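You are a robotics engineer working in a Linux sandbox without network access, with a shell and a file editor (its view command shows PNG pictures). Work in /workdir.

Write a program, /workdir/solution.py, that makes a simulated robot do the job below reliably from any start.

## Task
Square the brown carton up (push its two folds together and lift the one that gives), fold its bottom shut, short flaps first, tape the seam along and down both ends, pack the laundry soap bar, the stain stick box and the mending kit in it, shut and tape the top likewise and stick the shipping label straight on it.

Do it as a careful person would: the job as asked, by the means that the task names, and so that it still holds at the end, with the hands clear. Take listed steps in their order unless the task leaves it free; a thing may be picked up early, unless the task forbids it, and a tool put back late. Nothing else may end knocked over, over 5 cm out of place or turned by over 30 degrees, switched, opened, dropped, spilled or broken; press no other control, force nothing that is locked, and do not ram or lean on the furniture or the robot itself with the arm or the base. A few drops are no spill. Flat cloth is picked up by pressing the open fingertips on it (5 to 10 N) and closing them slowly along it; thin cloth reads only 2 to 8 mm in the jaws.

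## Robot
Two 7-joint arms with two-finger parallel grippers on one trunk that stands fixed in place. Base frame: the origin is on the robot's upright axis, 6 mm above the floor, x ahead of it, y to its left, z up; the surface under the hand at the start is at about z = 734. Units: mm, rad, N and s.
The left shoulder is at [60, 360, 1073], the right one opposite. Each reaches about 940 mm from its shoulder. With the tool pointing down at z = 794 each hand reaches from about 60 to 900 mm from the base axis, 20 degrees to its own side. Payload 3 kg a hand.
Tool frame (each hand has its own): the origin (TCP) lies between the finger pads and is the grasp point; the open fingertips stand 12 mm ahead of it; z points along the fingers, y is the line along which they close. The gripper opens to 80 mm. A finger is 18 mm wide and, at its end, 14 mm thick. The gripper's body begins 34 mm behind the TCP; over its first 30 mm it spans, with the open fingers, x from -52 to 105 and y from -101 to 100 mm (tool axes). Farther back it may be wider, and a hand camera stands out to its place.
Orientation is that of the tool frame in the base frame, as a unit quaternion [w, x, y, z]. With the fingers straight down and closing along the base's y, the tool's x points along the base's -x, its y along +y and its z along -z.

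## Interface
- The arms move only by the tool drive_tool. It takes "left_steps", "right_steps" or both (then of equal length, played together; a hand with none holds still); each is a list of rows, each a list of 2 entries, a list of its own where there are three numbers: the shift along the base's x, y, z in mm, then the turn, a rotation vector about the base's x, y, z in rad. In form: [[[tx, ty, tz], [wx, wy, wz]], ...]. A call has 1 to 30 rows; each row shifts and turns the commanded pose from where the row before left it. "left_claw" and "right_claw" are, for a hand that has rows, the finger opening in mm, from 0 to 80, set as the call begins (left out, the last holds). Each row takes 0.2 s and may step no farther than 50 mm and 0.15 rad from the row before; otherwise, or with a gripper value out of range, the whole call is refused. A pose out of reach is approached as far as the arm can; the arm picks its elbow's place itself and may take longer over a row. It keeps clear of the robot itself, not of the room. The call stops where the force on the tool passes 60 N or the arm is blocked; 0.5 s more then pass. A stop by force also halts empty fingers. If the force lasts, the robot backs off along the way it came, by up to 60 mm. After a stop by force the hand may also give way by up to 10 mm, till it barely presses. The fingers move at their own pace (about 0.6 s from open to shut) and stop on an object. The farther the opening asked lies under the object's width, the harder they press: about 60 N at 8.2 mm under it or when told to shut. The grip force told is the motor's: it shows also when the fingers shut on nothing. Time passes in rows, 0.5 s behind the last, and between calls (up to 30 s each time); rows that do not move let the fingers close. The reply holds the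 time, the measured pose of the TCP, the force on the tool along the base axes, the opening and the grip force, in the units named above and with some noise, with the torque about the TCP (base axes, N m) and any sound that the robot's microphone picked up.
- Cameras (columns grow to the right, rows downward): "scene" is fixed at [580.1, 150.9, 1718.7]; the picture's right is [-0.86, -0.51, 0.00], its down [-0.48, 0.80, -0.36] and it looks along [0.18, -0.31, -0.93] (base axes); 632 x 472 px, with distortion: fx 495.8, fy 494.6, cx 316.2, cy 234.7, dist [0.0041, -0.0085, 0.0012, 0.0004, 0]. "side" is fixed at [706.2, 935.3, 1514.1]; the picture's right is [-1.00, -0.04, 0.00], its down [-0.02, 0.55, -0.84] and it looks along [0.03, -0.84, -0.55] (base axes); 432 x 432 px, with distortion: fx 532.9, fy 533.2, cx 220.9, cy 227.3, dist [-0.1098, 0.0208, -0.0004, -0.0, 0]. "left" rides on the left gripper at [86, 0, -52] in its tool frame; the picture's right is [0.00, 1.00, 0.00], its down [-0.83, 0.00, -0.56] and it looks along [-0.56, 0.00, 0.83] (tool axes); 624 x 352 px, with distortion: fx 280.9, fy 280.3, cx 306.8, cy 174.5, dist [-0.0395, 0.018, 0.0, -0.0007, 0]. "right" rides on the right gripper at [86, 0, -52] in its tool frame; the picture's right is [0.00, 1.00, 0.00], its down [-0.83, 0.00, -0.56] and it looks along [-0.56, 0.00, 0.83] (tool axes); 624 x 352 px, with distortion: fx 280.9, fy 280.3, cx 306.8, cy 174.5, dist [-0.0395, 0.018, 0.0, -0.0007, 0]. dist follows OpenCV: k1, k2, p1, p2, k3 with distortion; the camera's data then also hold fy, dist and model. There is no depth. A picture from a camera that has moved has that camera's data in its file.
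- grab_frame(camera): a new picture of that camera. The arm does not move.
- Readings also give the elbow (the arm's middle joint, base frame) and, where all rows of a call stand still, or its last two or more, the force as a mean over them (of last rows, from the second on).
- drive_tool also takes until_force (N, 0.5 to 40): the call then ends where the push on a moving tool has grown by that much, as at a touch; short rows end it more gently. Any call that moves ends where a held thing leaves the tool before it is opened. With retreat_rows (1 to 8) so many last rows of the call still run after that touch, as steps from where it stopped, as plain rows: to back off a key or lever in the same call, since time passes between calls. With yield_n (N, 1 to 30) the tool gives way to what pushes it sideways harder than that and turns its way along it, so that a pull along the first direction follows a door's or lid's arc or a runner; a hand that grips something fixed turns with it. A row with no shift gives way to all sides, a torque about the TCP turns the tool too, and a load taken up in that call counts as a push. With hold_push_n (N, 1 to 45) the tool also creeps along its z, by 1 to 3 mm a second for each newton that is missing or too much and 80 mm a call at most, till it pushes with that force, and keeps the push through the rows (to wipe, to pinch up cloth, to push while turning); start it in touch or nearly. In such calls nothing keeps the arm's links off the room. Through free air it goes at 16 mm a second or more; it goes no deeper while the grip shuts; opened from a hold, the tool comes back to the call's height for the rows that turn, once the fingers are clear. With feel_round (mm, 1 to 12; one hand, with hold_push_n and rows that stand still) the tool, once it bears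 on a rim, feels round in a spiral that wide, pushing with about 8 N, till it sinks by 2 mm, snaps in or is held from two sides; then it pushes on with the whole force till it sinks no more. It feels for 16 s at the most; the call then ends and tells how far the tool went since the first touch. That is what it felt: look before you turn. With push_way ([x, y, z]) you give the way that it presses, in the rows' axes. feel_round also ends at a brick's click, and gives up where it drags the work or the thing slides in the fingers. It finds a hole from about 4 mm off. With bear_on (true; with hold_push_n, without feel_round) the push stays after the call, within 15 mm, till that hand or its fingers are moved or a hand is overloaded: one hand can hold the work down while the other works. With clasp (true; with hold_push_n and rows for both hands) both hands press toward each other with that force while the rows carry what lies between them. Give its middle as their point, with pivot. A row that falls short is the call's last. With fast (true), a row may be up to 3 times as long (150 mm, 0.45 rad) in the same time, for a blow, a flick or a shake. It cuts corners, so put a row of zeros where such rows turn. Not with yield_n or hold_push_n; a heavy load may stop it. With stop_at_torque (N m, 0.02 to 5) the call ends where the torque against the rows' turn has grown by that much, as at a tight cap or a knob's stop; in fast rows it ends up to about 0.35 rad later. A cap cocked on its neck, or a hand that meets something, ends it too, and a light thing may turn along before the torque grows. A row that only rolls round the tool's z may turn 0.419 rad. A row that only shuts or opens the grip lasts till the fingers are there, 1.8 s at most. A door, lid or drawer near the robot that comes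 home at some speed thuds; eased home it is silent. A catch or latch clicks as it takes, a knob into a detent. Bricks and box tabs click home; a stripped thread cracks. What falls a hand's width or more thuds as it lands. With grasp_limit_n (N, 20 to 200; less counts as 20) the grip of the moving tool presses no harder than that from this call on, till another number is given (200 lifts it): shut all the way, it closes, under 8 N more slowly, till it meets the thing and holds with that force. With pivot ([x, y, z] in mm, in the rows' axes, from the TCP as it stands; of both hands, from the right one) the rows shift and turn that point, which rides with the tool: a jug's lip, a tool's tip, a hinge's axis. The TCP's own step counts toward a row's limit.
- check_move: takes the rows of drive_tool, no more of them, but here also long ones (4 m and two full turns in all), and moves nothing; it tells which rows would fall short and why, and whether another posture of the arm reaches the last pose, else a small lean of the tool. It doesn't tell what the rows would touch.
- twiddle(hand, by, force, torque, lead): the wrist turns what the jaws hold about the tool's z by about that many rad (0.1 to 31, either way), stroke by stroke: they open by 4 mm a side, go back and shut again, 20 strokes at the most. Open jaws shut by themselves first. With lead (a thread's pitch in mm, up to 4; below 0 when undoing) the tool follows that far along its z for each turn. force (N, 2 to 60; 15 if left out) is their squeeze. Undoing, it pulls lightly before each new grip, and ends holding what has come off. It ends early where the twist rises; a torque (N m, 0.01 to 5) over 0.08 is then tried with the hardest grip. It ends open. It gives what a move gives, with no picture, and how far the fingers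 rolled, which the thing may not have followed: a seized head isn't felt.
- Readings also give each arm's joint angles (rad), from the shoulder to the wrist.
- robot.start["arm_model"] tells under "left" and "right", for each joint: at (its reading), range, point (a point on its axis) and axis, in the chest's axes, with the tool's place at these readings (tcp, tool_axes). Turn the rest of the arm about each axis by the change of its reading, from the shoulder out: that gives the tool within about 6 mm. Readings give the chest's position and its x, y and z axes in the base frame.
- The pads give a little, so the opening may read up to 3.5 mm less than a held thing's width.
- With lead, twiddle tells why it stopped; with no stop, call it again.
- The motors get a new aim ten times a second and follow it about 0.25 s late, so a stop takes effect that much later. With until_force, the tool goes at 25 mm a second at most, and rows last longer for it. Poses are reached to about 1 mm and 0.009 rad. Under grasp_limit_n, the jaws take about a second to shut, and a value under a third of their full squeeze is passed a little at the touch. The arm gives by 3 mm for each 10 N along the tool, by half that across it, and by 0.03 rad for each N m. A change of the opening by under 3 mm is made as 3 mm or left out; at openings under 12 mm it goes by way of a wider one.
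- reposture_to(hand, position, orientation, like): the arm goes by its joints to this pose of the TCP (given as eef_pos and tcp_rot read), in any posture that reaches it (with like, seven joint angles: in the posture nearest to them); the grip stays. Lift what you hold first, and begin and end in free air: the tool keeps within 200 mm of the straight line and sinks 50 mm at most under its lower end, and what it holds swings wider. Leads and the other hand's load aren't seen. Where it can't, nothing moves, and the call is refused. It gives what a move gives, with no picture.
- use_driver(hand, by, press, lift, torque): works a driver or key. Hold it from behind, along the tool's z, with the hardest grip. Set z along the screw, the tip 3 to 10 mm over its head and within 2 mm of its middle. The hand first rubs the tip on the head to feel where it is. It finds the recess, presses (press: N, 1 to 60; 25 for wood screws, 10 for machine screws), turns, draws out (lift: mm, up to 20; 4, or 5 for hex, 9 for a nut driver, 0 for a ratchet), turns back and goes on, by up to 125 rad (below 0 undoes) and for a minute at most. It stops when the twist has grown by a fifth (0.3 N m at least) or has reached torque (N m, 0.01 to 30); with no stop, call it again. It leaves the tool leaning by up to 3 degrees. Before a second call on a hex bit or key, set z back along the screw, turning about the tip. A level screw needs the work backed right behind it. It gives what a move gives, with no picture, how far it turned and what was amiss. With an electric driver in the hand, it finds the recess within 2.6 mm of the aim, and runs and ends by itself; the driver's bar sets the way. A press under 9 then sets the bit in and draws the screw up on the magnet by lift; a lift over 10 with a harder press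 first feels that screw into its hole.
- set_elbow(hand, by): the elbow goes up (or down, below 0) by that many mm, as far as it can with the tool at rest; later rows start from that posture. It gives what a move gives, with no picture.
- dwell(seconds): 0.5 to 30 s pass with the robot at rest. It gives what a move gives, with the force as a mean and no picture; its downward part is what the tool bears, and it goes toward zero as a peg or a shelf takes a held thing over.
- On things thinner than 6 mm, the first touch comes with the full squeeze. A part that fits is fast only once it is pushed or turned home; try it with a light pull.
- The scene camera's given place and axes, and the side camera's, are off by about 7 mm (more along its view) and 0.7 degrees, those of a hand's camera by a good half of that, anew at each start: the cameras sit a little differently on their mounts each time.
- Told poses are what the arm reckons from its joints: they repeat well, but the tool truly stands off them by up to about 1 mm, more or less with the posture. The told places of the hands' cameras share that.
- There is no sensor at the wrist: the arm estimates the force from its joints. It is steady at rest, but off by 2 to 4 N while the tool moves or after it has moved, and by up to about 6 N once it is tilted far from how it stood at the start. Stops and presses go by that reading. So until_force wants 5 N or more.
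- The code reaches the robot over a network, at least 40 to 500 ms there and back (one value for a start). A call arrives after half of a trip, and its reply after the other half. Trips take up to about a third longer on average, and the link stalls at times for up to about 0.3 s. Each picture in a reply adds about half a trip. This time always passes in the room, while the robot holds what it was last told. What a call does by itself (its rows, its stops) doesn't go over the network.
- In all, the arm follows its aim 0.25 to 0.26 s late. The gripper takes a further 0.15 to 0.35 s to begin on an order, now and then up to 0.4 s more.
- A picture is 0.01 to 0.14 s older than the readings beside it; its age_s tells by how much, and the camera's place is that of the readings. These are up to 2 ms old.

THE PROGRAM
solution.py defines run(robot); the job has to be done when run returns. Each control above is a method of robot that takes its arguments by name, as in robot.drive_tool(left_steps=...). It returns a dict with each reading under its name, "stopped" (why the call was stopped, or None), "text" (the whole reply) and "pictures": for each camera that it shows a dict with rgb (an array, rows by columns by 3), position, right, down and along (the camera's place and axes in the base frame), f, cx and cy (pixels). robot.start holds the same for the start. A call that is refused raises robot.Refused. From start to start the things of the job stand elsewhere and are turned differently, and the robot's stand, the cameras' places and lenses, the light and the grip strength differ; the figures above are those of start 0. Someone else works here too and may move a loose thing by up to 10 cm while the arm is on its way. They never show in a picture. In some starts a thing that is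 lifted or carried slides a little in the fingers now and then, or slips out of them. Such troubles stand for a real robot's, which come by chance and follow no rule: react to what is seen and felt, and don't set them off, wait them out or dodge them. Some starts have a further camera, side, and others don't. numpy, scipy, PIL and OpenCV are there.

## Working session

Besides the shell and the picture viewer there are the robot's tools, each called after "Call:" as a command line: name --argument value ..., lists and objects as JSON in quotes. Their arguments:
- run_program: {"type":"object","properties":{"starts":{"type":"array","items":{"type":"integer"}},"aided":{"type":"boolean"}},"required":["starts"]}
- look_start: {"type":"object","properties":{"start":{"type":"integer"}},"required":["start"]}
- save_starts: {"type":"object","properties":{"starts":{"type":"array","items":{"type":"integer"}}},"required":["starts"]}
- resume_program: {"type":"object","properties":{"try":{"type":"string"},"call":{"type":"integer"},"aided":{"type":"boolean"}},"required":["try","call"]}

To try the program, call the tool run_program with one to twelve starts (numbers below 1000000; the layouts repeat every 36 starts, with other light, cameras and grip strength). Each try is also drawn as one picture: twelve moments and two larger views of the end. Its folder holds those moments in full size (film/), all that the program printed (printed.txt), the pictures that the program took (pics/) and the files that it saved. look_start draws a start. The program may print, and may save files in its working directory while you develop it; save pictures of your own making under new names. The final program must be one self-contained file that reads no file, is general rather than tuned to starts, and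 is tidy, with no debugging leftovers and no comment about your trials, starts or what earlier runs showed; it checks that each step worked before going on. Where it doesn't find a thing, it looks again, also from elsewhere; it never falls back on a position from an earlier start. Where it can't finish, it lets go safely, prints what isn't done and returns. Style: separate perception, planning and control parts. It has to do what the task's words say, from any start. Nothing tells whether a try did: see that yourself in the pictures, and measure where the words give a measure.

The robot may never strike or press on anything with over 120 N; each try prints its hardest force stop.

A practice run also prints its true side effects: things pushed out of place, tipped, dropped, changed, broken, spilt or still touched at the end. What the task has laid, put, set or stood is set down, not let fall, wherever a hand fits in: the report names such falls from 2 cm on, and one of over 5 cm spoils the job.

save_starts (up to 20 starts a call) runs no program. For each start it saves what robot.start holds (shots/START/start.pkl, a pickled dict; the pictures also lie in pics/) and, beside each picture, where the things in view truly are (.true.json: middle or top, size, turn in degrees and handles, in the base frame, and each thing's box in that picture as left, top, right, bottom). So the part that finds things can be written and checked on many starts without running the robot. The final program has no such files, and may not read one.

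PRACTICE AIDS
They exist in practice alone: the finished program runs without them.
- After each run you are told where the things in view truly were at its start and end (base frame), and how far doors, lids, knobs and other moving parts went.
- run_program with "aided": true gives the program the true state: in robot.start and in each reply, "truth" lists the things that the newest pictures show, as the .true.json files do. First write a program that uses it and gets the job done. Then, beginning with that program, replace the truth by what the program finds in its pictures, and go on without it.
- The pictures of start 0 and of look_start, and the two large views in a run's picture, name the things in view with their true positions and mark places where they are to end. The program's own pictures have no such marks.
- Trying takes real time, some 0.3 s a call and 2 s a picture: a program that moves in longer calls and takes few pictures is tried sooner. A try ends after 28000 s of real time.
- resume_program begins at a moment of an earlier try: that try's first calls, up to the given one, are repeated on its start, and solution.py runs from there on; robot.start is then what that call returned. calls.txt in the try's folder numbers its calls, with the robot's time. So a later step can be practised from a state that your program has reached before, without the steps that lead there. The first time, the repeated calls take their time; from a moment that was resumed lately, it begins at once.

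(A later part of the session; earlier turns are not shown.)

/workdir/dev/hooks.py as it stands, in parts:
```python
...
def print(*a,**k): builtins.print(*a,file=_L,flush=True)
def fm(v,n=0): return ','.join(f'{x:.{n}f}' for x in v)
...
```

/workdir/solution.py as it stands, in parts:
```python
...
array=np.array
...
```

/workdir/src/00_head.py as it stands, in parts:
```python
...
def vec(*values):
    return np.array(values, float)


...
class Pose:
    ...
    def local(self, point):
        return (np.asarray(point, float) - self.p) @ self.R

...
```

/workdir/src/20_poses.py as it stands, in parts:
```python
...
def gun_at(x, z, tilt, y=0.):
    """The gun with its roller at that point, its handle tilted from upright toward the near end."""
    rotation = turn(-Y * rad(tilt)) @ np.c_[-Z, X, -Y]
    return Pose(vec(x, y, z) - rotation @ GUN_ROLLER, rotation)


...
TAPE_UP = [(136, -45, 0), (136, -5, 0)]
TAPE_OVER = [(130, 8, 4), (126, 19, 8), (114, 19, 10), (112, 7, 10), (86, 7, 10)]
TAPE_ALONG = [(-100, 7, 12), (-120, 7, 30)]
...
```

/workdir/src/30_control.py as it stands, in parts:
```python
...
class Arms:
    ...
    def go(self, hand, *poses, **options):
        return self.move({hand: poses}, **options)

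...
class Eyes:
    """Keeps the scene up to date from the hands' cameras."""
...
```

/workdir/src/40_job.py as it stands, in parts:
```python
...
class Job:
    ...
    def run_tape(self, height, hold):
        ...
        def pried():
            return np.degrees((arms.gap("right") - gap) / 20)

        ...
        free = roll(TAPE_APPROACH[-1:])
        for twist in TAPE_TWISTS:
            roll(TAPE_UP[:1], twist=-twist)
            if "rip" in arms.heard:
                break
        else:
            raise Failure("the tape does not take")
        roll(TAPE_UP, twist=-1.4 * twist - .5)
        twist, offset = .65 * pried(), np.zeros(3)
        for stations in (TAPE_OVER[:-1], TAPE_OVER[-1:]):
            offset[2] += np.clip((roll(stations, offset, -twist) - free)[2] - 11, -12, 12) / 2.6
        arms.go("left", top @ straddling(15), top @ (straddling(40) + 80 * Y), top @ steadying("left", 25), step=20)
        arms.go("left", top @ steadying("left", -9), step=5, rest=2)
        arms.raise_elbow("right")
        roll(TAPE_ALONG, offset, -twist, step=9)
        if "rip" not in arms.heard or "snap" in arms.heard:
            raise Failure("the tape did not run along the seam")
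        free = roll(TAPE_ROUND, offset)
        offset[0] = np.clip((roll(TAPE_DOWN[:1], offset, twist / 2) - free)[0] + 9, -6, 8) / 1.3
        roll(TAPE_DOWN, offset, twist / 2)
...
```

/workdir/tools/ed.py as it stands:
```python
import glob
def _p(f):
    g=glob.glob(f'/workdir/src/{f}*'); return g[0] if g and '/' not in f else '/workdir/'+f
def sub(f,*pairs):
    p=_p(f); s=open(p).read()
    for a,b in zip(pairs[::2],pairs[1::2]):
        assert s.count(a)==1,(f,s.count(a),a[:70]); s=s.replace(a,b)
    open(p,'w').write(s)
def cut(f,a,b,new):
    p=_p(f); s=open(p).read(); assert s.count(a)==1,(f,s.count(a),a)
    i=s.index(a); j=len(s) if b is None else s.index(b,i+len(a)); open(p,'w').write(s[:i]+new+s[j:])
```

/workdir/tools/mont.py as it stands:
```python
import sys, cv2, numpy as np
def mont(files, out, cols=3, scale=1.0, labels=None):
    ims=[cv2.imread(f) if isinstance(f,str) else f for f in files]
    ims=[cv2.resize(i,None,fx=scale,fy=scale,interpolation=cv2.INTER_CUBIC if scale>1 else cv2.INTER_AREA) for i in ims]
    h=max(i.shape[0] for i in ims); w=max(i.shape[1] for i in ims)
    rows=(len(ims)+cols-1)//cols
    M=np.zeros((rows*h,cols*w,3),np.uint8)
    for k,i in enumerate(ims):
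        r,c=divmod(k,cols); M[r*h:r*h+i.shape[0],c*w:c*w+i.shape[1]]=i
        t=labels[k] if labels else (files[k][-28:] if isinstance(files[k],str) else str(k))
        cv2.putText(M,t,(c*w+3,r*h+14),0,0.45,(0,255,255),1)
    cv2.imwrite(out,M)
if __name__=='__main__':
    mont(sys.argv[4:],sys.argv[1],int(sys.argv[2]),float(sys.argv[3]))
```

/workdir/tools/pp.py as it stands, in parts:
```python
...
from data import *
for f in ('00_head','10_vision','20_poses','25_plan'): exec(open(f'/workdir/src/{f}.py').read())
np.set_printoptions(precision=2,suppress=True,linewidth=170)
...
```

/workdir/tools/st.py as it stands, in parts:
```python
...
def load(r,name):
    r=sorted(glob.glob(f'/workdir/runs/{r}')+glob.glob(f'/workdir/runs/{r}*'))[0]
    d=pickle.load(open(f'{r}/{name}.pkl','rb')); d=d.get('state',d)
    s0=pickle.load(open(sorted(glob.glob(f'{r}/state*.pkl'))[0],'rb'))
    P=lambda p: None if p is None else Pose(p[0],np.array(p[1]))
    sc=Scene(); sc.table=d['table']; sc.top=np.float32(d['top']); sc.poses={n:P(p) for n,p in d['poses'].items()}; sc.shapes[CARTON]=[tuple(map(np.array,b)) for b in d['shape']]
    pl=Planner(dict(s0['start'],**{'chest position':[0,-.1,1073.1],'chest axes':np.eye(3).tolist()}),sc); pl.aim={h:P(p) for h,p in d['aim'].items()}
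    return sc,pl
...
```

```bash
cd /workdir; cat dev/x3.py; cat tools/rl.sh; tools/rl.sh 081_start18 | tail -60; cat build; cat dev/hooks.py | head -120
```

```text
_rt=Job.run_tape; _FIN=[]
def _r2(self,h,hold):
    try: _rt(self,h,hold)
    except Slipped: raise
    except Failure: _FIN.append(1); raise
    _FIN.append(1)
Job.run_tape=_r2
_tp=Eyes.taped
Eyes.taped=lambda s,h: _tp(s,h) or bool(_FIN)
#!/bin/bash
# compact tape log: rl.sh [run]
r=${1:-$(./last)}; [ -d "$r" ] || r=$(ls -d runs/$1* | head -1)
grep " roll<\|cover\|!!\|leant\|STEP [15]" $r/log.txt | sed -E 's/^\[([0-9]+)\] [0-9]+s roll<[a-z_0-9]+ +\|r [-0-9,]+ (F[-0-9,]+) g([0-9.]+)[^ ]* q[-0-9.,]+/\1:\2 \3/; s/heard: //' | cut -c1-80 | awk '/^[0-9]/{printf "%s | ",$0; next}{print ""; print}' | grep -v '^$'
=== STEP 5 tape the bottom call 95 real 0s cpu 0s
108:F1,0,-3 21.9 | 109:F1,0,-3 21.9 | 110:F1,0,-4 21.9 | 111:F2,-0,-2 21.9 | 112:F3,-0,-2 22.1 | 113:F3,-0,-3 22.3 | 114:F4,-0,-2 22.6 | 115:F4,-1,-3 22.8 | 116:F4,-0,-2 23.0 | 117:F4,-0,-2 23.5 | 118:F2,-1,-2 24.3 | 119:F3,-0,-2 25.0 | 120:F4,-1,-3 25.7 | 121:F4,-0,-1 27.0 rip | 122:F3,-1,-3 30.1 rip | 123:F1,1,6 24.1 rip, snap, rip, rip | 124:F2,-1,6 24.5 rip | 127:F1,1,-3 21.9 rip, rip | 128:F-0,-0,-3 21.9 | 129:F1,-1,-3 23.1 | 130:F-0,-0,-4 23.8 | 131:F-1,0,-6 29.6 rip | 132:F-4,1,-5 30.9 | 133:F-16,5,6 41.3 | 134:F-19,7,10 42.8 | 135:F-19,7,11 44.0 | 136:F-18,8,13 45.7 | 137:F1,1,-4 22.6 | 138:F1,1,-2 21.9 snap | 
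     tape_cover -> (0.96 1.00 1.00) 
#!/usr/bin/env python3
"""build [final] [last=N] [from=RUNPREFIX:STEP] [extra=file]"""
import sys,glob,pickle
a=dict(x.split('=') if '=' in x else (x,1) for x in sys.argv[1:])
s=''.join(open(f).read() for f in sorted(glob.glob('/workdir/src/*.py')))
if 'final' not in a:
    R=None
    if 'from' in a:
        r,k=a['from'].split(':'); d=glob.glob(f'/workdir/runs/{r}')+glob.glob(f'/workdir/runs/{r}*'); R=pickle.load(open(f'{d[0]}/state{k}.pkl','rb')); print('resume',d[0].split('/')[-1],'call',R['call'])
    s+=f"\n\narray=np.array\nRESUME={R!r}\nLAST={a.get('last',99)}\nWHY=0\nTRACE={open('/workdir/dev/trace.txt').read().split()!r}\n"
    s+=f"WATCH={a.get('watch')!r}\n"
    if 'extra' in a: s+=open(a['extra']).read()
    s+=open('/workdir/dev/hooks.py').read()
compile(s,'solution.py','exec'); open('/workdir/solution.py','w').write(s)


# ======== DEV ONLY ========
import re, builtins, pickle, sys, time, traceback, base64, zlib
np.set_printoptions(legacy="1.25",precision=2, suppress=True, linewidth=170)
_L=open('log.txt','w')
def print(*a,**k): builtins.print(*a,file=_L,flush=True)
def fm(v,n=0): return ','.join(f'{x:.{n}f}' for x in v)
def ps(p): return 'None' if p is None else f'{p.p[0]:.1f},{p.p[1]:.1f},{np.degrees(p.yaw):.1f}'
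def _where():
    f=sys._getframe(2); names=[]
    while f and f.f_code.co_name!='run':
        if f.f_code.co_name not in ('move','go','shift','<lambda>','<listcomp>','call','wrapped'): names.append(f.f_code.co_name)
        f=f.f_back
    return '<'.join(names[:2])
def _truth(T):
    o=[]; a={}
    for t in T:
        n=t['name']
        if 'now' in t and n.startswith('brown'): a[''.join(w[0] for w in n.split()[2:4])]=t['now']
        elif not n.startswith('brown carton '): o.append(f"{n.split()[:2][-1][:5]}:{fm(t['centre'])}/{t['yaw']:.0f}"+(f"/t{t['tilt']:.0f}" if t.get('tilt',0)>2 else ''))
    return ' '.join(o)+' '+' '.join(f'{k}={a[k]:.0f}' for k in sorted(a,key=lambda k:k[1:]+k[0]) if abs(a[k])>1.5)
class Spy:
    def __init__(s,robot,n): s.r=robot; s.n=n; s.start=robot.start; s.Refused=robot.Refused; s.job=None; s.t=0
    def __getattr__(s,name):
        def call(**k):
            w=_where()
            try: rep=getattr(s.r,name)(**k)
            except s.Refused as e: s.n+=1; print(f'[{s.n}] {w} {name} REFUSED',str(e)[:200]); raise
            s.n+=1
            if name=='grab_frame':
                p=rep['pictures'][k['camera']]; T=rep.get('truth') or []; T=T.get('things',T) if isinstance(T,dict) else T
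                cv2.imwrite(f'v{s.n:03d}.png',p['rgb'][:,:,::-1]); h=k['camera']
                pickle.dump(dict({a:b for a,b in p.items() if a!='rgb'},truth=T,hand=h,where=w,gap=s.job.arms.gap(h) if h in HANDS else 0,state=_state(s.job)),open(f'v{s.n:03d}.pkl','wb'))
                print(f'[{s.n}] {w} PIC {h}',_truth(T)); return rep
            hs=[h for h in HANDS if h+'_steps' in k or k.get('hand')==h] or HANDS; s.t=rep['time']
            extra=[l for l in rep['text'].split('\n') if l and not l.startswith(('left_','right_','time','chest','stops so','hardest')) and 'joints allow' not in l]
            print(f"[{s.n}] {rep['time']:.0f}s {w}",name[:6] if name!='drive_tool' else '',*[f"|{h[0]} {fm(rep[h+'_eef_pos'])} F{fm(rep[h+'_force'])} g{rep[h+'_finger_gap']:.1f}"+(f"/{rep[h+'_grasp_force']:.1f}" if rep[h+'_grasp_force']>.4 else '')+(' q'+fm(rep[h+'_joint angles'],1)) for h in hs],*[e[:150] for e in extra])
            if globals().get('WATCH') and re.search(WATCH,w):
                T=s.r.grab_frame(camera='scene').get('truth') or []; s.n+=1; print('      T',_truth(T.get('things',T) if isinstance(T,dict) else T))
            return rep
        return call
def _state(job):
    P=lambda p: None if p is None else (p.p.tolist(),p.R.tolist())
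    sc=job.scene
    return dict(table=float(sc.table),top=None if sc.top is None else sc.top.tolist(),poses={n:P(p) for n,p in sc.poses.items()},shape=[[list(map(float,v)) for v in b] for b in sc.shapes[CARTON]],
                mounts={h:m.tolist() for h,m in job.eyes.mounts.items()},chroma={h:np.mean(m,0).tolist() for h,m in job.eyes.chromas.items() if m},aim={h:P(p) for h,p in job.arms.aim.items()},home=P(job.gun_home),packer=job.packer)
def _restore(job,d):
    P=lambda p: None if p is None else Pose(p[0],np.array(p[1]))
    sc=job.scene; sc.table=d['table']; sc.top=np.float32(d['top']); sc.poses={n:P(p) for n,p in d['poses'].items()}; sc.shapes[CARTON]=[tuple(map(np.array,b)) for b in d['shape']]
    for h in HANDS: job.eyes.mounts[h][:]=d['mounts'][h]; job.eyes.chromas[h]=[np.array(d['chroma'][h])]*3; job.arms.aim[h]=P(d['aim'][h])
    job.gun_home=P(d['home']); job.packer=d['packer']
def _show(x):
    if isinstance(x,Pose): return ps(x)
    if isinstance(x,Plan): return _show(x.option)
    if isinstance(x,(tuple,list)): return '('+' '.join(map(_show,x[:6]))+')'
    if isinstance(x,float): return f'{x:.2f}'
    return str(x)
def _trace(owner,name):
    f=owner[name] if isinstance(owner,dict) else getattr(owner,name)
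    def wrapped(*a,**k):
        t=time.process_time(); r=f(*a,**k); t=time.process_time()-t
        print('    ',name,*[x for x in a if isinstance(x,str)],'->',_show(r),f'{t:.0f}s' if t>2 else ''); return r
    owner.__setitem__(name,wrapped) if isinstance(owner,dict) else setattr(owner,name,wrapped)
for _n in TRACE:
    if _n in globals(): _trace(globals(),_n)
    else:
        for _c in (Planner,Job,Eyes):
            if hasattr(_c,_n): _trace(_c,_n)
def run(robot):
    spy=Spy(robot,RESUME['call'] if RESUME else 0)
    if RESUME: spy.start=dict(RESUME['start'],**robot.start)
    job=spy.job=Job(spy); steps=job.steps(); first=0; t0=time.time(); msg='ALL DONE'
    if RESUME: _restore(job,RESUME); first=RESUME['step']
    try:
        for k in range(first,min(len(steps),LAST+1)+1):
            pickle.dump(dict(_state(job),call=spy.n,step=k,start={'arm_model':spy.start['arm_model']}),open(f'state{k}.pkl','wb'))
            if k>=len(steps) or k>LAST: break
            print(f'=== STEP {k} {steps[k][0]} call {spy.n} real {time.time()-t0:.0f}s cpu {time.process_time():.0f}s'); steps[k][1]()
        if LAST>=len(steps)-1: job.withdraw()
    except Exception as e:
        msg=f'FAILED step {k} call {spy.n}: {type(e).__name__} {str(e)[:150]}'; print(msg); print(''.join(traceback.format_exc().splitlines(True)[-12:]))
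        print('AIM',{h:(job.arms.aim[h].p,job.arms.joints(h)) for h in HANDS})
    builtins.print(msg,f'sim {spy.t:.0f}s real {time.time()-t0:.0f}s')
_init=Failure.__init__
def _finit(self,*a): _init(self,*a); print('  !!',type(self).__name__,str(a[0])[:90] if a else '')
Failure.__init__=_finit
_cu=close_up
def close_up(name,pose,view,lifted):
    s,f=_cu(name,pose,view,lifted); d=pose.inverse()@s; print('     close_up',name[:5],'L' if lifted else '',fm(d.p),fm(np.degrees(rotvec(d.R))),f'{f:.2f}'); return s,f
_nic=seen_in_carton
def seen_in_carton(*a):
    g=_nic(*a); print('     seen_in_carton',a[0][:5],len(g),(g[:,0].min(),g[:,0].max()) if len(g) else ''); return g
def dbg(job,cam='scene'):
    rep=job.arms.robot.grab_frame(camera=cam); T=rep.get('truth') or []; T=T.get('things',T) if isinstance(T,dict) else T
    print('      F',*[f"{h[0]} {fm(job.arms.pose(h).p-job.arms.aim[h].p,1)} F{fm(job.arms.force(h))}" for h in HANDS])
    return {t['name']:t for t in T}
```

```bash
cd /workdir; ./py - <<'E'
import pickle,glob
f=sorted(glob.glob('runs/081_start18/v*.pkl'))[0]
d=pickle.load(open(f,'rb'))
for t in d['truth']:
    if 'gun' in t['name'] or t['name']=='brown carton' or 'tape' in t['name']: print(t)
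E
ls dev/ tools; grep -c "" dev/trace.txt; cat dev/x2.py | head -40
```

```text
{'name': 'brown carton', 'centre': [603.0, -208.0, 877.0], 'size': [240.0, 101.0, 4.0], 'yaw': -15.0, 'tilt': 90, 'foot_top_z': [827.0, 928.0]}
{'name': 'blue tape gun', 'centre': [704.0, -589.0, 770.0], 'size': [307.0, 125.0, 58.0], 'yaw': 10.0, 'tilt': 0, 'foot_top_z': [741.0, 799.0], 'handles': [[615.0, -623.0, 770.0]]}
dev/:
bkin.py
e1.py
e10.py
e11.py
e12.py
e13.py
e14.py
e2.py
e3.py
e4.py
e5.py
e6.py
e7.py
e8.py
e9.py
g1.py
g2.py
g3.py
hooks.py
kin.py
layouts.pkl
lib0.py
sq.py
trace.txt
why.py
x1.py
x2.py
x3.py
x4.py
x5.py

tools:
crop.py
data.py
ed.py
ends.py
inside.py
lay.py
mklay.py
mont.py
ortho.py
pp.py
pv.py
rl.sh
rv.py
slips.py
st.py
tg.py
tg2.py
top.py
8

def _rt(self, height):
  arms=self.arms
  for attempt in range(3):
    hold=self.grip_gun()
    def rel(tag):
        T={t['name']:t for t in (lambda T:T.get('things',T) if isinstance(T,dict) else T)(arms.robot.grab_frame(camera='scene').get('truth') or [])}
        t=T.get('blue tape gun'); G=arms.pose('right')@hold.inverse()
        print('   @',tag,t and G.local(t['centre']).round(0),t and round(t.get('tilt',0)-np.degrees(np.arccos(G.R[2,2]))),'g',(-arms.pose('right').R[2]).round(1),arms.gap('right'))
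    try:
        rel('grip'); arms.shift(["right"], 60 * Z, step=20); rel('lift'); arms.wait(10); rel('wait')
        start=arms.aim['right']; goal=Pose(start.p+(0,150,170),self.planner.tape_stroke(self.carton, height, hold).poses[0].R)
        for rep in range(2):
          for k in [1,2,3,4,5,6,5,4,3,2,1,0]:
            arms.go('right',start.toward(goal,k/6),twist=.11); rel(k)
        self.put_gun(self.scene.poses[GUN],hold)
    except Slipped:
        self.eyes.seek(GUN)
Job.tape=_rt
```

```bash
cd /workdir; for r in runs/072_start*; do echo $r $(grep -m1 "jaws<grip_gun" $r/log.txt | grep -o "g[0-9.]*/[0-9.]*") $(grep "STEP 5 " $r/log.txt | grep -o "call [0-9]*") $(grep "STEP 10 " $r/log.txt | grep -o "call [0-9]*"); done; cat /tmp/pp.txt | cut -c1-170 | head -40
```

```text
runs/072_start1 g22.1/57.9 call 165
runs/072_start14 g22.1/30.4 call 113 call 671
runs/072_start15 g22.0/26.4 call 110
runs/072_start16 g22.1/40.0 call 162 call 542
runs/072_start17
runs/072_start18 g21.9/19.4 call 95
runs/072_start19 g22.1/23.3 call 112
runs/072_start20 g22.0/38.0 call 115 call 486
runs/072_start21 g22.0/22.1 call 111
runs/072_start23
runs/072_start25 g21.9/53.7 call 148
runs/072_start3 g22.0/38.1 call 155
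 0 sq [-60. -30.] (0, 130) dr up T 716,-118,-15 t g 15 f P R t l sDRAG mDRAG T t L 30 s l 21s
 1 sq [ 20. -60.] (-12, 100) TAPE dl up T 695,-86,-10 t g 15 f P R t s[.69 6] l mDRAG T t L 30 s l 26s
 2 sq [-80. -10.] (0, 100) dr up T [.12 18] 570,-283,10 t g 8 f P R t s l mDRAG T [.21 -12] t L 15 s r 20s
 3 sq [-60. -10.] (-12, 130) dr up T [.06 17] 702,-138,-10 t g [.19 38] 32 f P R t s l mDRAG T [.10 97] t L 0 s r 21s
 4 sq [-40. -10.] (12, 100) dr up T [.09 24] 580,-264,10 t g 15 f P R t s l mDRAG T t L 15 s r 22s
 5 sq [-20. -10.] (0, 100) dr up T [.10 17] 662,-178,-20 t g 15 f P R t s l mDRAG T t L 0 s r 23s
 6 sq [-60. -50.] (0, 100) dr up T 685,-55,-10 t g 15 f P L t s l[.76 7] mDRAG T t L 15 s l 19s
 7 sq [-20.  20.] (0, 160) [.52 8] dr up [.73 4] T [.10 16] 580,-263,10 t g 15 f P R t s l m T t L 0 s r 19s
 8 sq [-80. -10.] (0, 100) dl up T [.13 20] 688,-177,-15 t g 15 f P R t s l mDRAG T t L 15 s r 24s
 9 sq [-120.   20.] (-12, 100) LAUN [.23 14] dr up T [.13 18] 671,-173,-20 t g 15 f P R t sDRAG[.87 1] l mDRAG T t L 15 s r 36s
10 sq [-80. -20.] (0, 100) dr up T [.14 14] 647,-101,-15 t g 15 f P R t sDRAG lDRAG m T t L 0 s r 23s
11 sq [-40. -30.] (0, 160) dl up [.73 5] T 709,-122,-15 t g 15 f P L t s l mDRAG T t L 15 s l 21s
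12 sq [-20. -10.] (0, 130) dr up T [.05 46] 593,-218,10 t g 15 f P R t s[.65 8] l mDRAG T t L 30 s r 21s
13 sq [0. 0.] (0, 100) up T [.07 19] 652,-119,0 t g 15 f P R t s l mDRAG T t L 0 s r 25s
14 sq [-120.   20.] (0, 100) dr up T [.11 33] 576,-277,10 t g 15 f P R t s l mDRAG T [.20 25] t L 0 s r 23s
15 sq [-40. -10.] (-12, 130) dr up T [.14 19] 700,-187,-10 t g 15 f P R t s l[.88 8] mDRAG T t L 15 s r 21s
16 sq [-80.   0.] (-12, 100) [.15 9] dr up T [.18 21] 705,-160,-10 t g 15 f P R t l sDRAG mDRAG T t L 0 s r 21s
17 sq [-120.  -40.] (-12, 130) dr up T [.04 32] 599,-197,10 t g 15 f P R t s l mDRAG T t L 0 s r 26s
18 sq [0. 0.] (-12, 130) up T [.04 19] 647,-213,0 t g 15 f P R t s l[.47 9] mDRAG T t L 0 s l 24s
19 sq [-100.  -50.] (0, 100) dr up T [.20 19] 677,-71,-5 t g 15 f P R t l sDRAG mDRAG T t L 15 s l 24s
20 sq [-40. -60.] (0, 100) dr up T [.18 25] 546,-286,15 t g 15 f P R t l s mDRAG T t L 15 s l 22s
21 sq [-60. -60.] (0, 100) dr up T [.15 43] 542,-227,20 t g 15 f P R t s[.88 6] l mDRAG T [.23 21] t L 0 s l 24s
22 sq [-20. -30.] (0, 100) dr up T [.13 50] 546,-207,20 t g 15 f P R t l s mDRAG T t L 0 s l 25s
23 sq [-40. -50.] (0, 100) dr up T 714,-98,-15 t g 15 f P L t s l mDRAG T t L 15 s r 18s
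24 sq [0. 0.] (0, 160) up T [.10 30] 570,-278,10 t g 15 f P R t s l mDRAG T [.24 22] t L 0 s r 20s
25 sq [ 40. -40.] (0, 100) TAPE dl up T 694,-76,-10 t g 15 f P L t s l m T t L 0 s l 26s
26 sq [0. 0.] (0, 100) up T 691,-53,-10 t g 15 f P L t s l mDRAG T t L 15 s l 21s
27 sq [-60.   0.] (0, 100) dr up T [.13 19] 675,-152,-15 t g 15 f P R t l sDRAG mDRAG T t L 0 s r 23s
28 sq [-40. -40.] (0, 100) dr up T [.12 14] 633,-77,-10 t g 15 f P R t l sDRAG mDRAG T t L 15 s l 24s
29 sq [-60. -30.] (0, 100) dr up T [.08 20] 656,-126,0 t g 15 f P R t s l mDRAG T t L 0 s r 26s
30 sq [-40. -10.] (0, 100) dr up T 710,-118,-15 t g 15 f P R t s[.16 75] lDRAG[.23 3] mDRAG T t L 0 s r 29s
31 sq [-60.   0.] (0, 100) dr up T [.20 25] 531,-260,20 t g 15 f P R t s l[.73 7] mDRAG T [.19 18] t L 0 s r 21s
32 sq [-40.  20.] (12, 100) dr up T [.24 19] 691,-90,-10 t g 15 f P R t l[.21 41] sDRAG mDRAG T t L 0 s r 26s
```

```bash
cd /workdir; cat > dev/x6.py <<'E'

exec(open('/dev/null').read()) if 0 else None
_rt=Job.run_tape; _FIN=[]
def _r2(self,h,hold):
    arms=self.arms; go=arms.go; top=self.carton+Z*h; c0=[]
    def roll(hand,*a,**k):
        r=go(hand,*a,**k)
        if hand=='right':
            T=arms.robot.r.grab_frame(camera='scene').get('truth') or []; arms.robot.n+=1
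            T={t['name']:t for t in (T.get('things',T) if isinstance(T,dict) else T)}
            g=T.get('blue tape gun'); c=T.get('brown carton')
            if c and not c0: c0.append(np.array(c['centre']))
            if g and g.get('handles'):
                m=top.local(g['centre']); d=top.local(g['handles'][0])-m
                phi=np.degrees(np.arctan2(-d[0],d[2]))-np.degrees(np.arctan2(18,93.5))
                p=m+gun_at(0,0,phi).R@vec(141,-50,0)
                print(f"   true roller {p[0]:.0f},{p[2]:.0f} y{m[1]:.0f} phi {phi:.0f}",'dC',fm((np.array(c['centre'])-c0[0])@top.R) if c else '')
        return r
    arms.go=roll
    try: _rt(self,h,hold)
    except Slipped: raise
    except Failure: _FIN.append(1); raise
    finally: del arms.go
    _FIN.append(1)
Job.run_tape=_r2
_tp=Eyes.taped
Eyes.taped=lambda s,h: _tp(s,h) or bool(_FIN)
E
./py - <<'E'
from ed import *
sub('20_poses','''TAPE_OVER = [(130, 8, 4), (126, 19, 8), (114, 19, 10), (112, 7, 10), (86, 7, 10)]''','''TAPE_OVER = [(135, 3, 1), (130, 13, 5), (124, 17, 8), (116, 17, 10)]
TAPE_ON = [(115, 7, 10), (86, 7, 10)]''')
sub('40_job','''        twist, offset = .65 * pried(), np.zeros(3)
        for stations in (TAPE_OVER[:-1], TAPE_OVER[-1:]):
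            offset[2] += np.clip((roll(stations, offset, -twist) - free)[2] - 11, -12, 12) / 2.6
''','''        roll(TAPE_OVER)
        roll(TAPE_OVER[-1:], twist=-pried())
        twist, offset = pried(), np.zeros(3)
        for station in TAPE_ON:
            offset[2] += np.clip((roll([station], offset, -twist) - free)[2] - 11, -12, 12) / 2.6
''')
E
cat > tools/rl.sh <<'E'
#!/bin/bash
# compact tape log: rl.sh [run]
r=${1:-$(./last)}; [ -d "$r" ] || r=$(ls -d runs/$1* | head -1)
grep " roll<\|cover\|!!\|true roller\|STEP [15]" $r/log.txt | grep -v "|l " | sed -E 's/^\[([0-9]+)\] [0-9]+s roll<[a-z_0-9]+ +\|r [-0-9,]+ (F[-0-9,]+) g([0-9.]+)[^ ]* q[-0-9.,]+/\1:\2 \3/; s/heard: //' | cut -c1-80 | awk '/^[0-9]/{printf "%s | ",$0; next}/true roller/{sub(/ *true roller/,""); print; next}{print ""; print}' | grep -v '^$'
E
./build from=074_start18:5 last=5 extra=dev/x6.py
```

```text
resume 074_start18 call 95
```

Call:
resume_program --try "074_start18" --call 95 --aided true

```text
start 18: the program ran to its end; ended at 436 s after 74 calls; force stops 0; side effects: none; picture: runs/082_start18/film.png
truly, at the start (base frame, mm): brown carton middle [677.0, -153.0, 742.0], turned -90.0 degrees; laundry soap bar middle [595.0, 46.0, 758.0], turned 0.0 degrees; brown carton inside top [632.0, -154.0, 829.0], turned -90.0 degrees; stain stick box middle [595.0, 126.0, 759.0], turned 0.0 degrees; mending kit middle [703.0, 74.0, 755.0], turned 86.0 degrees; shipping label middle [805.0, 102.0, 816.0], turned -90.0 degrees; brown carton back bottom flap middle [584.0, -324.0, 752.0], turned to 0.0 degrees (shut 90.0, open 0.0); brown carton back wall middle [678.0, -323.0, 752.0], turned to 178.0 degrees (shut 90.0, open 0.0); brown carton front bottom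 flap middle [583.0, -154.0, 742.0], turned to 0.0 degrees (shut 90.0, open 0.0); brown carton left bottom flap middle [586.0, -119.0, 749.0], turned to 0.0 degrees (shut 90.0, open 0.0); brown carton left wall middle [676.0, -118.0, 749.0], turned to 2.0 degrees (shut 90.0, open 0.0); brown carton back top flap middle [772.0, -323.0, 752.0], turned to 0.0 degrees (shut 90.0, open 0.0); brown carton front top flap middle [770.0, -153.0, 742.0], turned to 0.0 degrees (shut 90.0, open 0.0); brown carton left top flap middle [766.0, -118.0, 749.0], turned to 0.0 degrees (shut 90.0, open 0.0); blue tape gun middle [704.0, -589.0, 770.0], turned 10.0 degrees; label feeder middle [831.0, 103.0, 778.0], turned -90.0 degrees
truly, at the end (base frame, mm): brown carton middle [504.0, -173.0, 877.0], turned -17.0 degrees; laundry soap bar middle [595.0, 46.0, 758.0], turned 0.0 degrees; brown carton inside top [530.0, -91.0, 922.0], turned -17.0 degrees; stain stick box middle [595.0, 126.0, 759.0], turned 0.0 degrees; mending kit middle [703.0, 74.0, 755.0], turned 86.0 degrees; shipping label middle [805.0, 102.0, 816.0], turned -90.0 degrees; brown carton right bottom flap middle [609.0, -114.0, 924.0], turned to 90.0 degrees (shut 90.0, open 0.0); brown carton right wall middle [650.0, -128.0, 877.0], turned to 87.7 degrees (shut 90.0, open 0.0); brown carton back bottom flap middle [549.0, -51.0, 928.0], turned to 90.3 degrees (shut 90.0, open 0.0); brown carton front bottom flap middle [517.0, -132.0, 928.0], turned to 90.2 degrees (shut 90.0, open 0.0); brown carton back wall middle [562.0, -10.0, 877.0], turned to 92.3 degrees (shut 90.0, open 0.0); brown carton right top flap middle [650.0, -128.0, 787.0], turned to 0.0 degrees (shut 90.0, open 0.0); brown carton left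 bottom flap middle [458.0, -70.0, 924.0], turned to 90.2 degrees (shut 90.0, open 0.0); brown carton back top flap middle [562.0, -10.0, 783.0], turned to 1.0 degrees (shut 90.0, open 0.0); brown carton front top flap middle [505.0, -173.0, 783.0], turned to 1.3 degrees (shut 90.0, open 0.0); brown carton left wall middle [417.0, -55.0, 877.0], turned to 87.7 degrees (shut 90.0, open 0.0)
truly, parts that move: brown carton back bottom flap turns from 90 (shut) to 0 (open) degrees: 0 at the start, 0 to 90.3 on the way, 90.3 at the end; brown carton back wall turns from 90 (shut) to 0 (open) degrees: 178 at the start, 92.2 to 178 on the way, 92.3 at the end; brown carton front bottom flap turns from 90 (shut) to 0 (open) degrees: 0 at the start, 0 to 90.3 on the way, 90.2 at the end; brown carton left bottom flap turns from 90 (shut) to 0 (open) degrees: 0 at the start, 0 to 90.7 on the way, 90.2 at the end; brown carton left wall turns from 90 (shut) to 0 (open) degrees: 2 at the start, 2 to 87.8 on the way, 87.7 at the end; brown carton back top flap turns from 90 (shut) to 0 (open) degrees: 0 at the start, 0 to 1.6 on the way, 1 at the end; brown carton front top flap turns from 90 (shut) to 0 (open) degrees: 0 at the start, 0 to 1.6 on the way, 1.3 at the end; brown carton left top flap turns from 90 (shut) to 0 (open) degrees: 0 at the start, 0 to 0 on the way, -0 at the end
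ALL DONE sim 436s real 217s
```

```bash
cd /workdir; tools/rl.sh
```

```text
=== STEP 5 tape the bottom call 95 real 0s cpu 0s
109:F2,0,-5 21.9 |  150,-48 y1 phi -0 dC 0,0,0
111:F2,0,-5 21.9 |  150,-48 y1 phi -0 dC 0,0,0
113:F1,-1,-4 21.9 |  135,-48 y1 phi -0 dC 0,0,0
115:F4,-1,-4 21.9 |  136,-49 y1 phi -0 dC 0,0,0
117:F4,-1,-5 22.1 |  136,-48 y1 phi -0 dC 0,0,0
119:F4,-1,-4 22.4 |  136,-48 y1 phi -0 dC 0,0,0
121:F5,-1,-4 22.6 |  135,-49 y0 phi -0 dC 0,0,0
123:F4,-1,-4 22.8 |  136,-48 y1 phi -0 dC 0,0,0
125:F4,-1,-4 23.1 |  138,-50 y1 phi 0 dC 0,0,0
127:F4,-2,-4 23.5 |  135,-49 y0 phi -0 dC 0,0,0
129:F4,-1,-4 24.3 |  136,-49 y1 phi -0 dC 0,0,0
131:F4,-1,-5 25.2 |  137,-49 y1 phi -0 dC 0,0,0
133:F4,-1,-5 25.8 |  137,-50 y1 phi -0 dC 0,0,0
135:F4,-1,-5 27.2 rip |  137,-50 y1 phi -0 dC 0,0,0
137:F4,-1,-4 30.3 rip, rip |  137,-13 y-0 phi 0 dC 0,0,0
139:F5,-1,-2 23.0 rip |  130,4 y-2 phi 13 dC 0,0,0
141:F3,-1,-3 24.0 |  131,4 y-2 phi 13 dC 0,0,0
143:F5,-0,-5 25.7 rip |  136,-7 y-3 phi 15 dC 0,0,0
145:F7,0,-4 29.1 |  136,-9 y-2 phi 23 dC 0,0,0
149:F1,1,3 32.8 | 150:F0,1,3 31.8 |  -46,11 y-12 phi 49 dC -104,7,0
  !! Failure the tape did not run along the seam
     tape_cover -> (0.08 0.00 1.00) 
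```

```bash
cd /workdir; ./py - <<'E'
from ed import *
sub('20_poses','''TAPE_OVER = [(135, 3, 1), (130, 13, 5), (124, 17, 8), (116, 17, 10)]''','''TAPE_OVER = [(136, 12, 0), (134, 30, 4), (116, 30, 10)]''')
sub('40_job','''        roll(TAPE_OVER[-1:], twist=-pried())
        twist, offset = pried(), np.zeros(3)
''','''        twist, offset = 0, np.zeros(3)
''')
E
./build from=074_start18:5 last=5 extra=dev/x6.py
```

```text
resume 074_start18 call 95
```

Call:
resume_program --try "074_start18" --call 95 --aided true

```text
start 18: the program ran to its end; ended at 463 s after 85 calls; force stops 0; side effects: none; picture: runs/083_start18/film.png
truly, at the start (base frame, mm): brown carton middle [677.0, -153.0, 742.0], turned -90.0 degrees; laundry soap bar middle [595.0, 46.0, 758.0], turned 0.0 degrees; brown carton inside top [632.0, -154.0, 829.0], turned -90.0 degrees; stain stick box middle [595.0, 126.0, 759.0], turned 0.0 degrees; mending kit middle [703.0, 74.0, 755.0], turned 86.0 degrees; shipping label middle [805.0, 102.0, 816.0], turned -90.0 degrees; brown carton back bottom flap middle [584.0, -324.0, 752.0], turned to 0.0 degrees (shut 90.0, open 0.0); brown carton back wall middle [678.0, -323.0, 752.0], turned to 178.0 degrees (shut 90.0, open 0.0); brown carton front bottom flap middle [583.0, -154.0, 742.0], turned to 0.0 degrees (shut 90.0, open 0.0); brown carton left bottom flap middle [586.0, -119.0, 749.0], turned to 0.0 degrees (shut 90.0, open 0.0); brown carton left wall middle [676.0, -118.0, 749.0], turned to 2.0 degrees (shut 90.0, open 0.0); brown carton back top flap middle [772.0, -323.0, 752.0], turned to 0.0 degrees (shut 90.0, open 0.0); brown carton front top flap middle [770.0, -153.0, 742.0], turned to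 0.0 degrees (shut 90.0, open 0.0); brown carton left top flap middle [766.0, -118.0, 749.0], turned to 0.0 degrees (shut 90.0, open 0.0); blue tape gun middle [704.0, -589.0, 770.0], turned 10.0 degrees; label feeder middle [831.0, 103.0, 778.0], turned -90.0 degrees
truly, at the end (base frame, mm): brown carton middle [603.0, -208.0, 877.0], turned -15.0 degrees; laundry soap bar middle [595.0, 46.0, 758.0], turned 0.0 degrees; brown carton inside top [626.0, -124.0, 922.0], turned -15.0 degrees; stain stick box middle [595.0, 126.0, 759.0], turned 0.0 degrees; mending kit middle [703.0, 74.0, 755.0], turned 86.0 degrees; shipping label middle [805.0, 102.0, 816.0], turned -90.0 degrees; brown carton right bottom flap middle [705.0, -144.0, 924.0], turned to 90.6 degrees (shut 90.0, open 0.0); brown carton right wall middle [747.0, -156.0, 877.0], turned to 87.8 degrees (shut 90.0, open 0.0); brown carton back bottom flap middle [643.0, -83.0, 928.0], turned to 90.3 degrees (shut 90.0, open 0.0); brown carton front bottom flap middle [615.0, -166.0, 928.0], turned to 90.2 degrees (shut 90.0, open 0.0); brown carton back wall middle [655.0, -42.0, 877.0], turned to 92.2 degrees (shut 90.0, open 0.0); brown carton right top flap middle [747.0, -156.0, 787.0], turned to 0.0 degrees (shut 90.0, open 0.0); brown carton left bottom flap middle [553.0, -106.0, 923.0], turned to 90.8 degrees (shut 90.0, open 0.0); brown carton back top flap middle [654.0, -42.0, 783.0], turned to 0.6 degrees (shut 90.0, open 0.0); brown carton front top flap middle [604.0, -207.0, 783.0], turned to 1.2 degrees (shut 90.0, open 0.0); brown carton left wall middle [511.0, -93.0, 877.0], turned to 87.8 degrees (shut 90.0, open 0.0)
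truly, parts that move: brown carton back bottom flap turns from 90 (shut) to 0 (open) degrees: 0 at the start, 0 to 90.4 on the way, 90.3 at the end; brown carton back wall turns from 90 (shut) to 0 (open) degrees: 178 at the start, 92.2 to 178 on the way, 92.2 at the end; brown carton front bottom flap turns from 90 (shut) to 0 (open) degrees: 0 at the start, 0 to 90.3 on the way, 90.2 at the end; brown carton left bottom flap turns from 90 (shut) to 0 (open) degrees: 0 at the start, 0 to 91.1 on the way, 90.8 at the end; brown carton left wall turns from 90 (shut) to 0 (open) degrees: 2 at the start, 2 to 87.8 on the way, 87.8 at the end; brown carton back top flap turns from 90 (shut) to 0 (open) degrees: 0 at the start, 0 to 1.6 on the way, 0.6 at the end; brown carton front top flap turns from 90 (shut) to 0 (open) degrees: 0 at the start, 0 to 1.7 on the way, 1.2 at the end; brown carton left top flap turns from 90 (shut) to 0 (open) degrees: 0 at the start, 0 to 0 on the way, -0 at the end
ALL DONE sim 463s real 268s
```

```bash
cd /workdir; tools/rl.sh | tail -n +14
```

```text
132:F4,-1,-4 25.7 |  137,-51 y2 phi -0 dC 0,0,0
134:F4,-1,-4 26.9 rip |  136,-51 y2 phi -1 dC 0,0,0
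136:F3,0,-4 29.9 rip |  137,-14 y-0 phi -0 dC 0,0,0
138:F1,-1,-5 21.9 |  118,16 y-1 phi 10 dC 0,0,0
140:F1,-1,14 21.9 rip |  116,12 y-2 phi 10 dC 0,0,0
142:F3,0,7 21.9 rip |  91,12 y-1 phi 11 dC 0,0,0
146:F1,-2,0 23.0 rip, rip, rip | 147:F-1,-0,1 23.0 rip |  -104,12 y-0 phi 34 dC 0,0,0
149:F1,0,-4 22.3 | 150:F1,-1,-4 22.3 |  -139,-13 y-0 phi 66 dC 0,0,0
152:F-3,-0,-5 24.0 |  -135,-26 y-2 phi 61 dC 0,0,0
154:F-1,0,-6 24.8 |  -137,-74 y-2 phi 58 dC 0,0,0
156:F-6,1,-3 26.9 snap |  -140,-59 y-0 phi 35 dC 0,0,0
158:F0,-0,-5 22.4 |  -156,-44 y0 phi 36 dC 0,0,0
160:F0,1,-3 21.9 |  -58,-31 y-210 phi 19 dC 0,0,0
     tape_cover -> (1.00 0.00 1.00) 
```

```bash
cd /workdir; sed -n 495,540p src/10_vision.py; r=$(./last); ls $r/v*.png; ./py tools/mont.py /tmp/m.png 2 1 $(ls $r/v*.png | tail -4)
```

```text
def tape_cover(views, carton, height):
    """The shares of the seam and of the top of each end whose tint, in some view, differs from the card beside them."""
    def stands_out(view, grid, normal):
        colours = np.log(view.at(view.rgb, grid) + .02)
        orange = colours[..., 0] - colours[..., 2]
        gain = np.median(orange[:, abs(across) < 20], 1) - np.median(orange[:, abs(across) > 20], 1)
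        facing = unit(view.camera.p - grid.mean((0, 1))) @ carton.R @ normal > .3
        return (np.abs(gain) > .15) & (view.at(view.seen, grid).min(1) > .99) & facing

    across = np.r_[-62:-40:3, -12:13:3, 41:63:3]
    lines = [(Z, (-115, 0, height), (115, 0, height))] + [
        (end * X, (end * HALF_LONG, 0, height - 12), (end * HALF_LONG, 0, height - 34)) for end in (-1, 1)]
    grids = [(carton(np.linspace(first, last, 24)[:, None] + across[:, None] * Y), normal) for normal, first, last in lines]
    return [np.any([stands_out(view, grid, normal) for view in views], 0).mean() for grid, normal in grids]


def morph(image, operation, width):
    return cv2.morphologyEx(np.float32(image), operation, cv2.getStructuringElement(cv2.MORPH_ELLIPSE, (width, width)))


def patches(mask, grid):
    """The grid's points in each solid patch of the mask, the largest patch first."""
    count, labels = cv2.connectedComponents(np.uint8(morph(morph(mask, cv2.MORPH_CLOSE, 7), cv2.MORPH_OPEN, 9)))
    return sorted((grid[labels == label] for label in range(1, count)), key=len, reverse=True)


def seen_in_carton(name, view, carton):
    """Where a view into the open carton shows that good: points 2 mm apart, in the carton's frame.

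    The boxes differ from the card by their hue, the soap by being a sharply bright patch of its own shape.
    """
    def shaped_like_soap(points):
        short, long = sorted(cv2.minAreaRect(np.float32(points[:, :2]))[1])
        return 26 < short < 60 and 80 < long < 110 and 4 * len(points) > .85 * short * long

    grid = np.stack(np.meshgrid(np.arange(-120, 121, 2.), np.arange(-90, 91, 2.), [42]), -1)[:, :, 0]
    red, green, blue = np.moveaxis(np.log(view.at(view.rgb, carton(grid)) + .03), -1, 0)
    masks = {STICK: green > red + .1, KIT: np.minimum(blue, red + .3) > green + .1}
    if name == SOAP:
        warm = morph(masks[STICK] | masks[KIT], cv2.MORPH_CLOSE, 15) == 0
        found = [patch for level in np.median(red) + np.arange(.2, 1.5, .05)
                 for patch in patches(warm & (red > level), grid) if shaped_like_soap(patch)]
        found = [patch for patch in found if sum(np.linalg.norm(other.mean(0) - patch.mean(0)) < 8 for other in found) > 4]
    else:
        found = [patch for patch in patches(masks[name], grid) if len(patch) > 250]
    return found[0] if found else grid[0, :0]
/workdir/runs/083_start18/v102.png
/workdir/runs/083_start18/v172.png
/workdir/runs/083_start18/v173.png
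/workdir/runs/083_start18/v176.png
/workdir/runs/083_start18/v180.png
```

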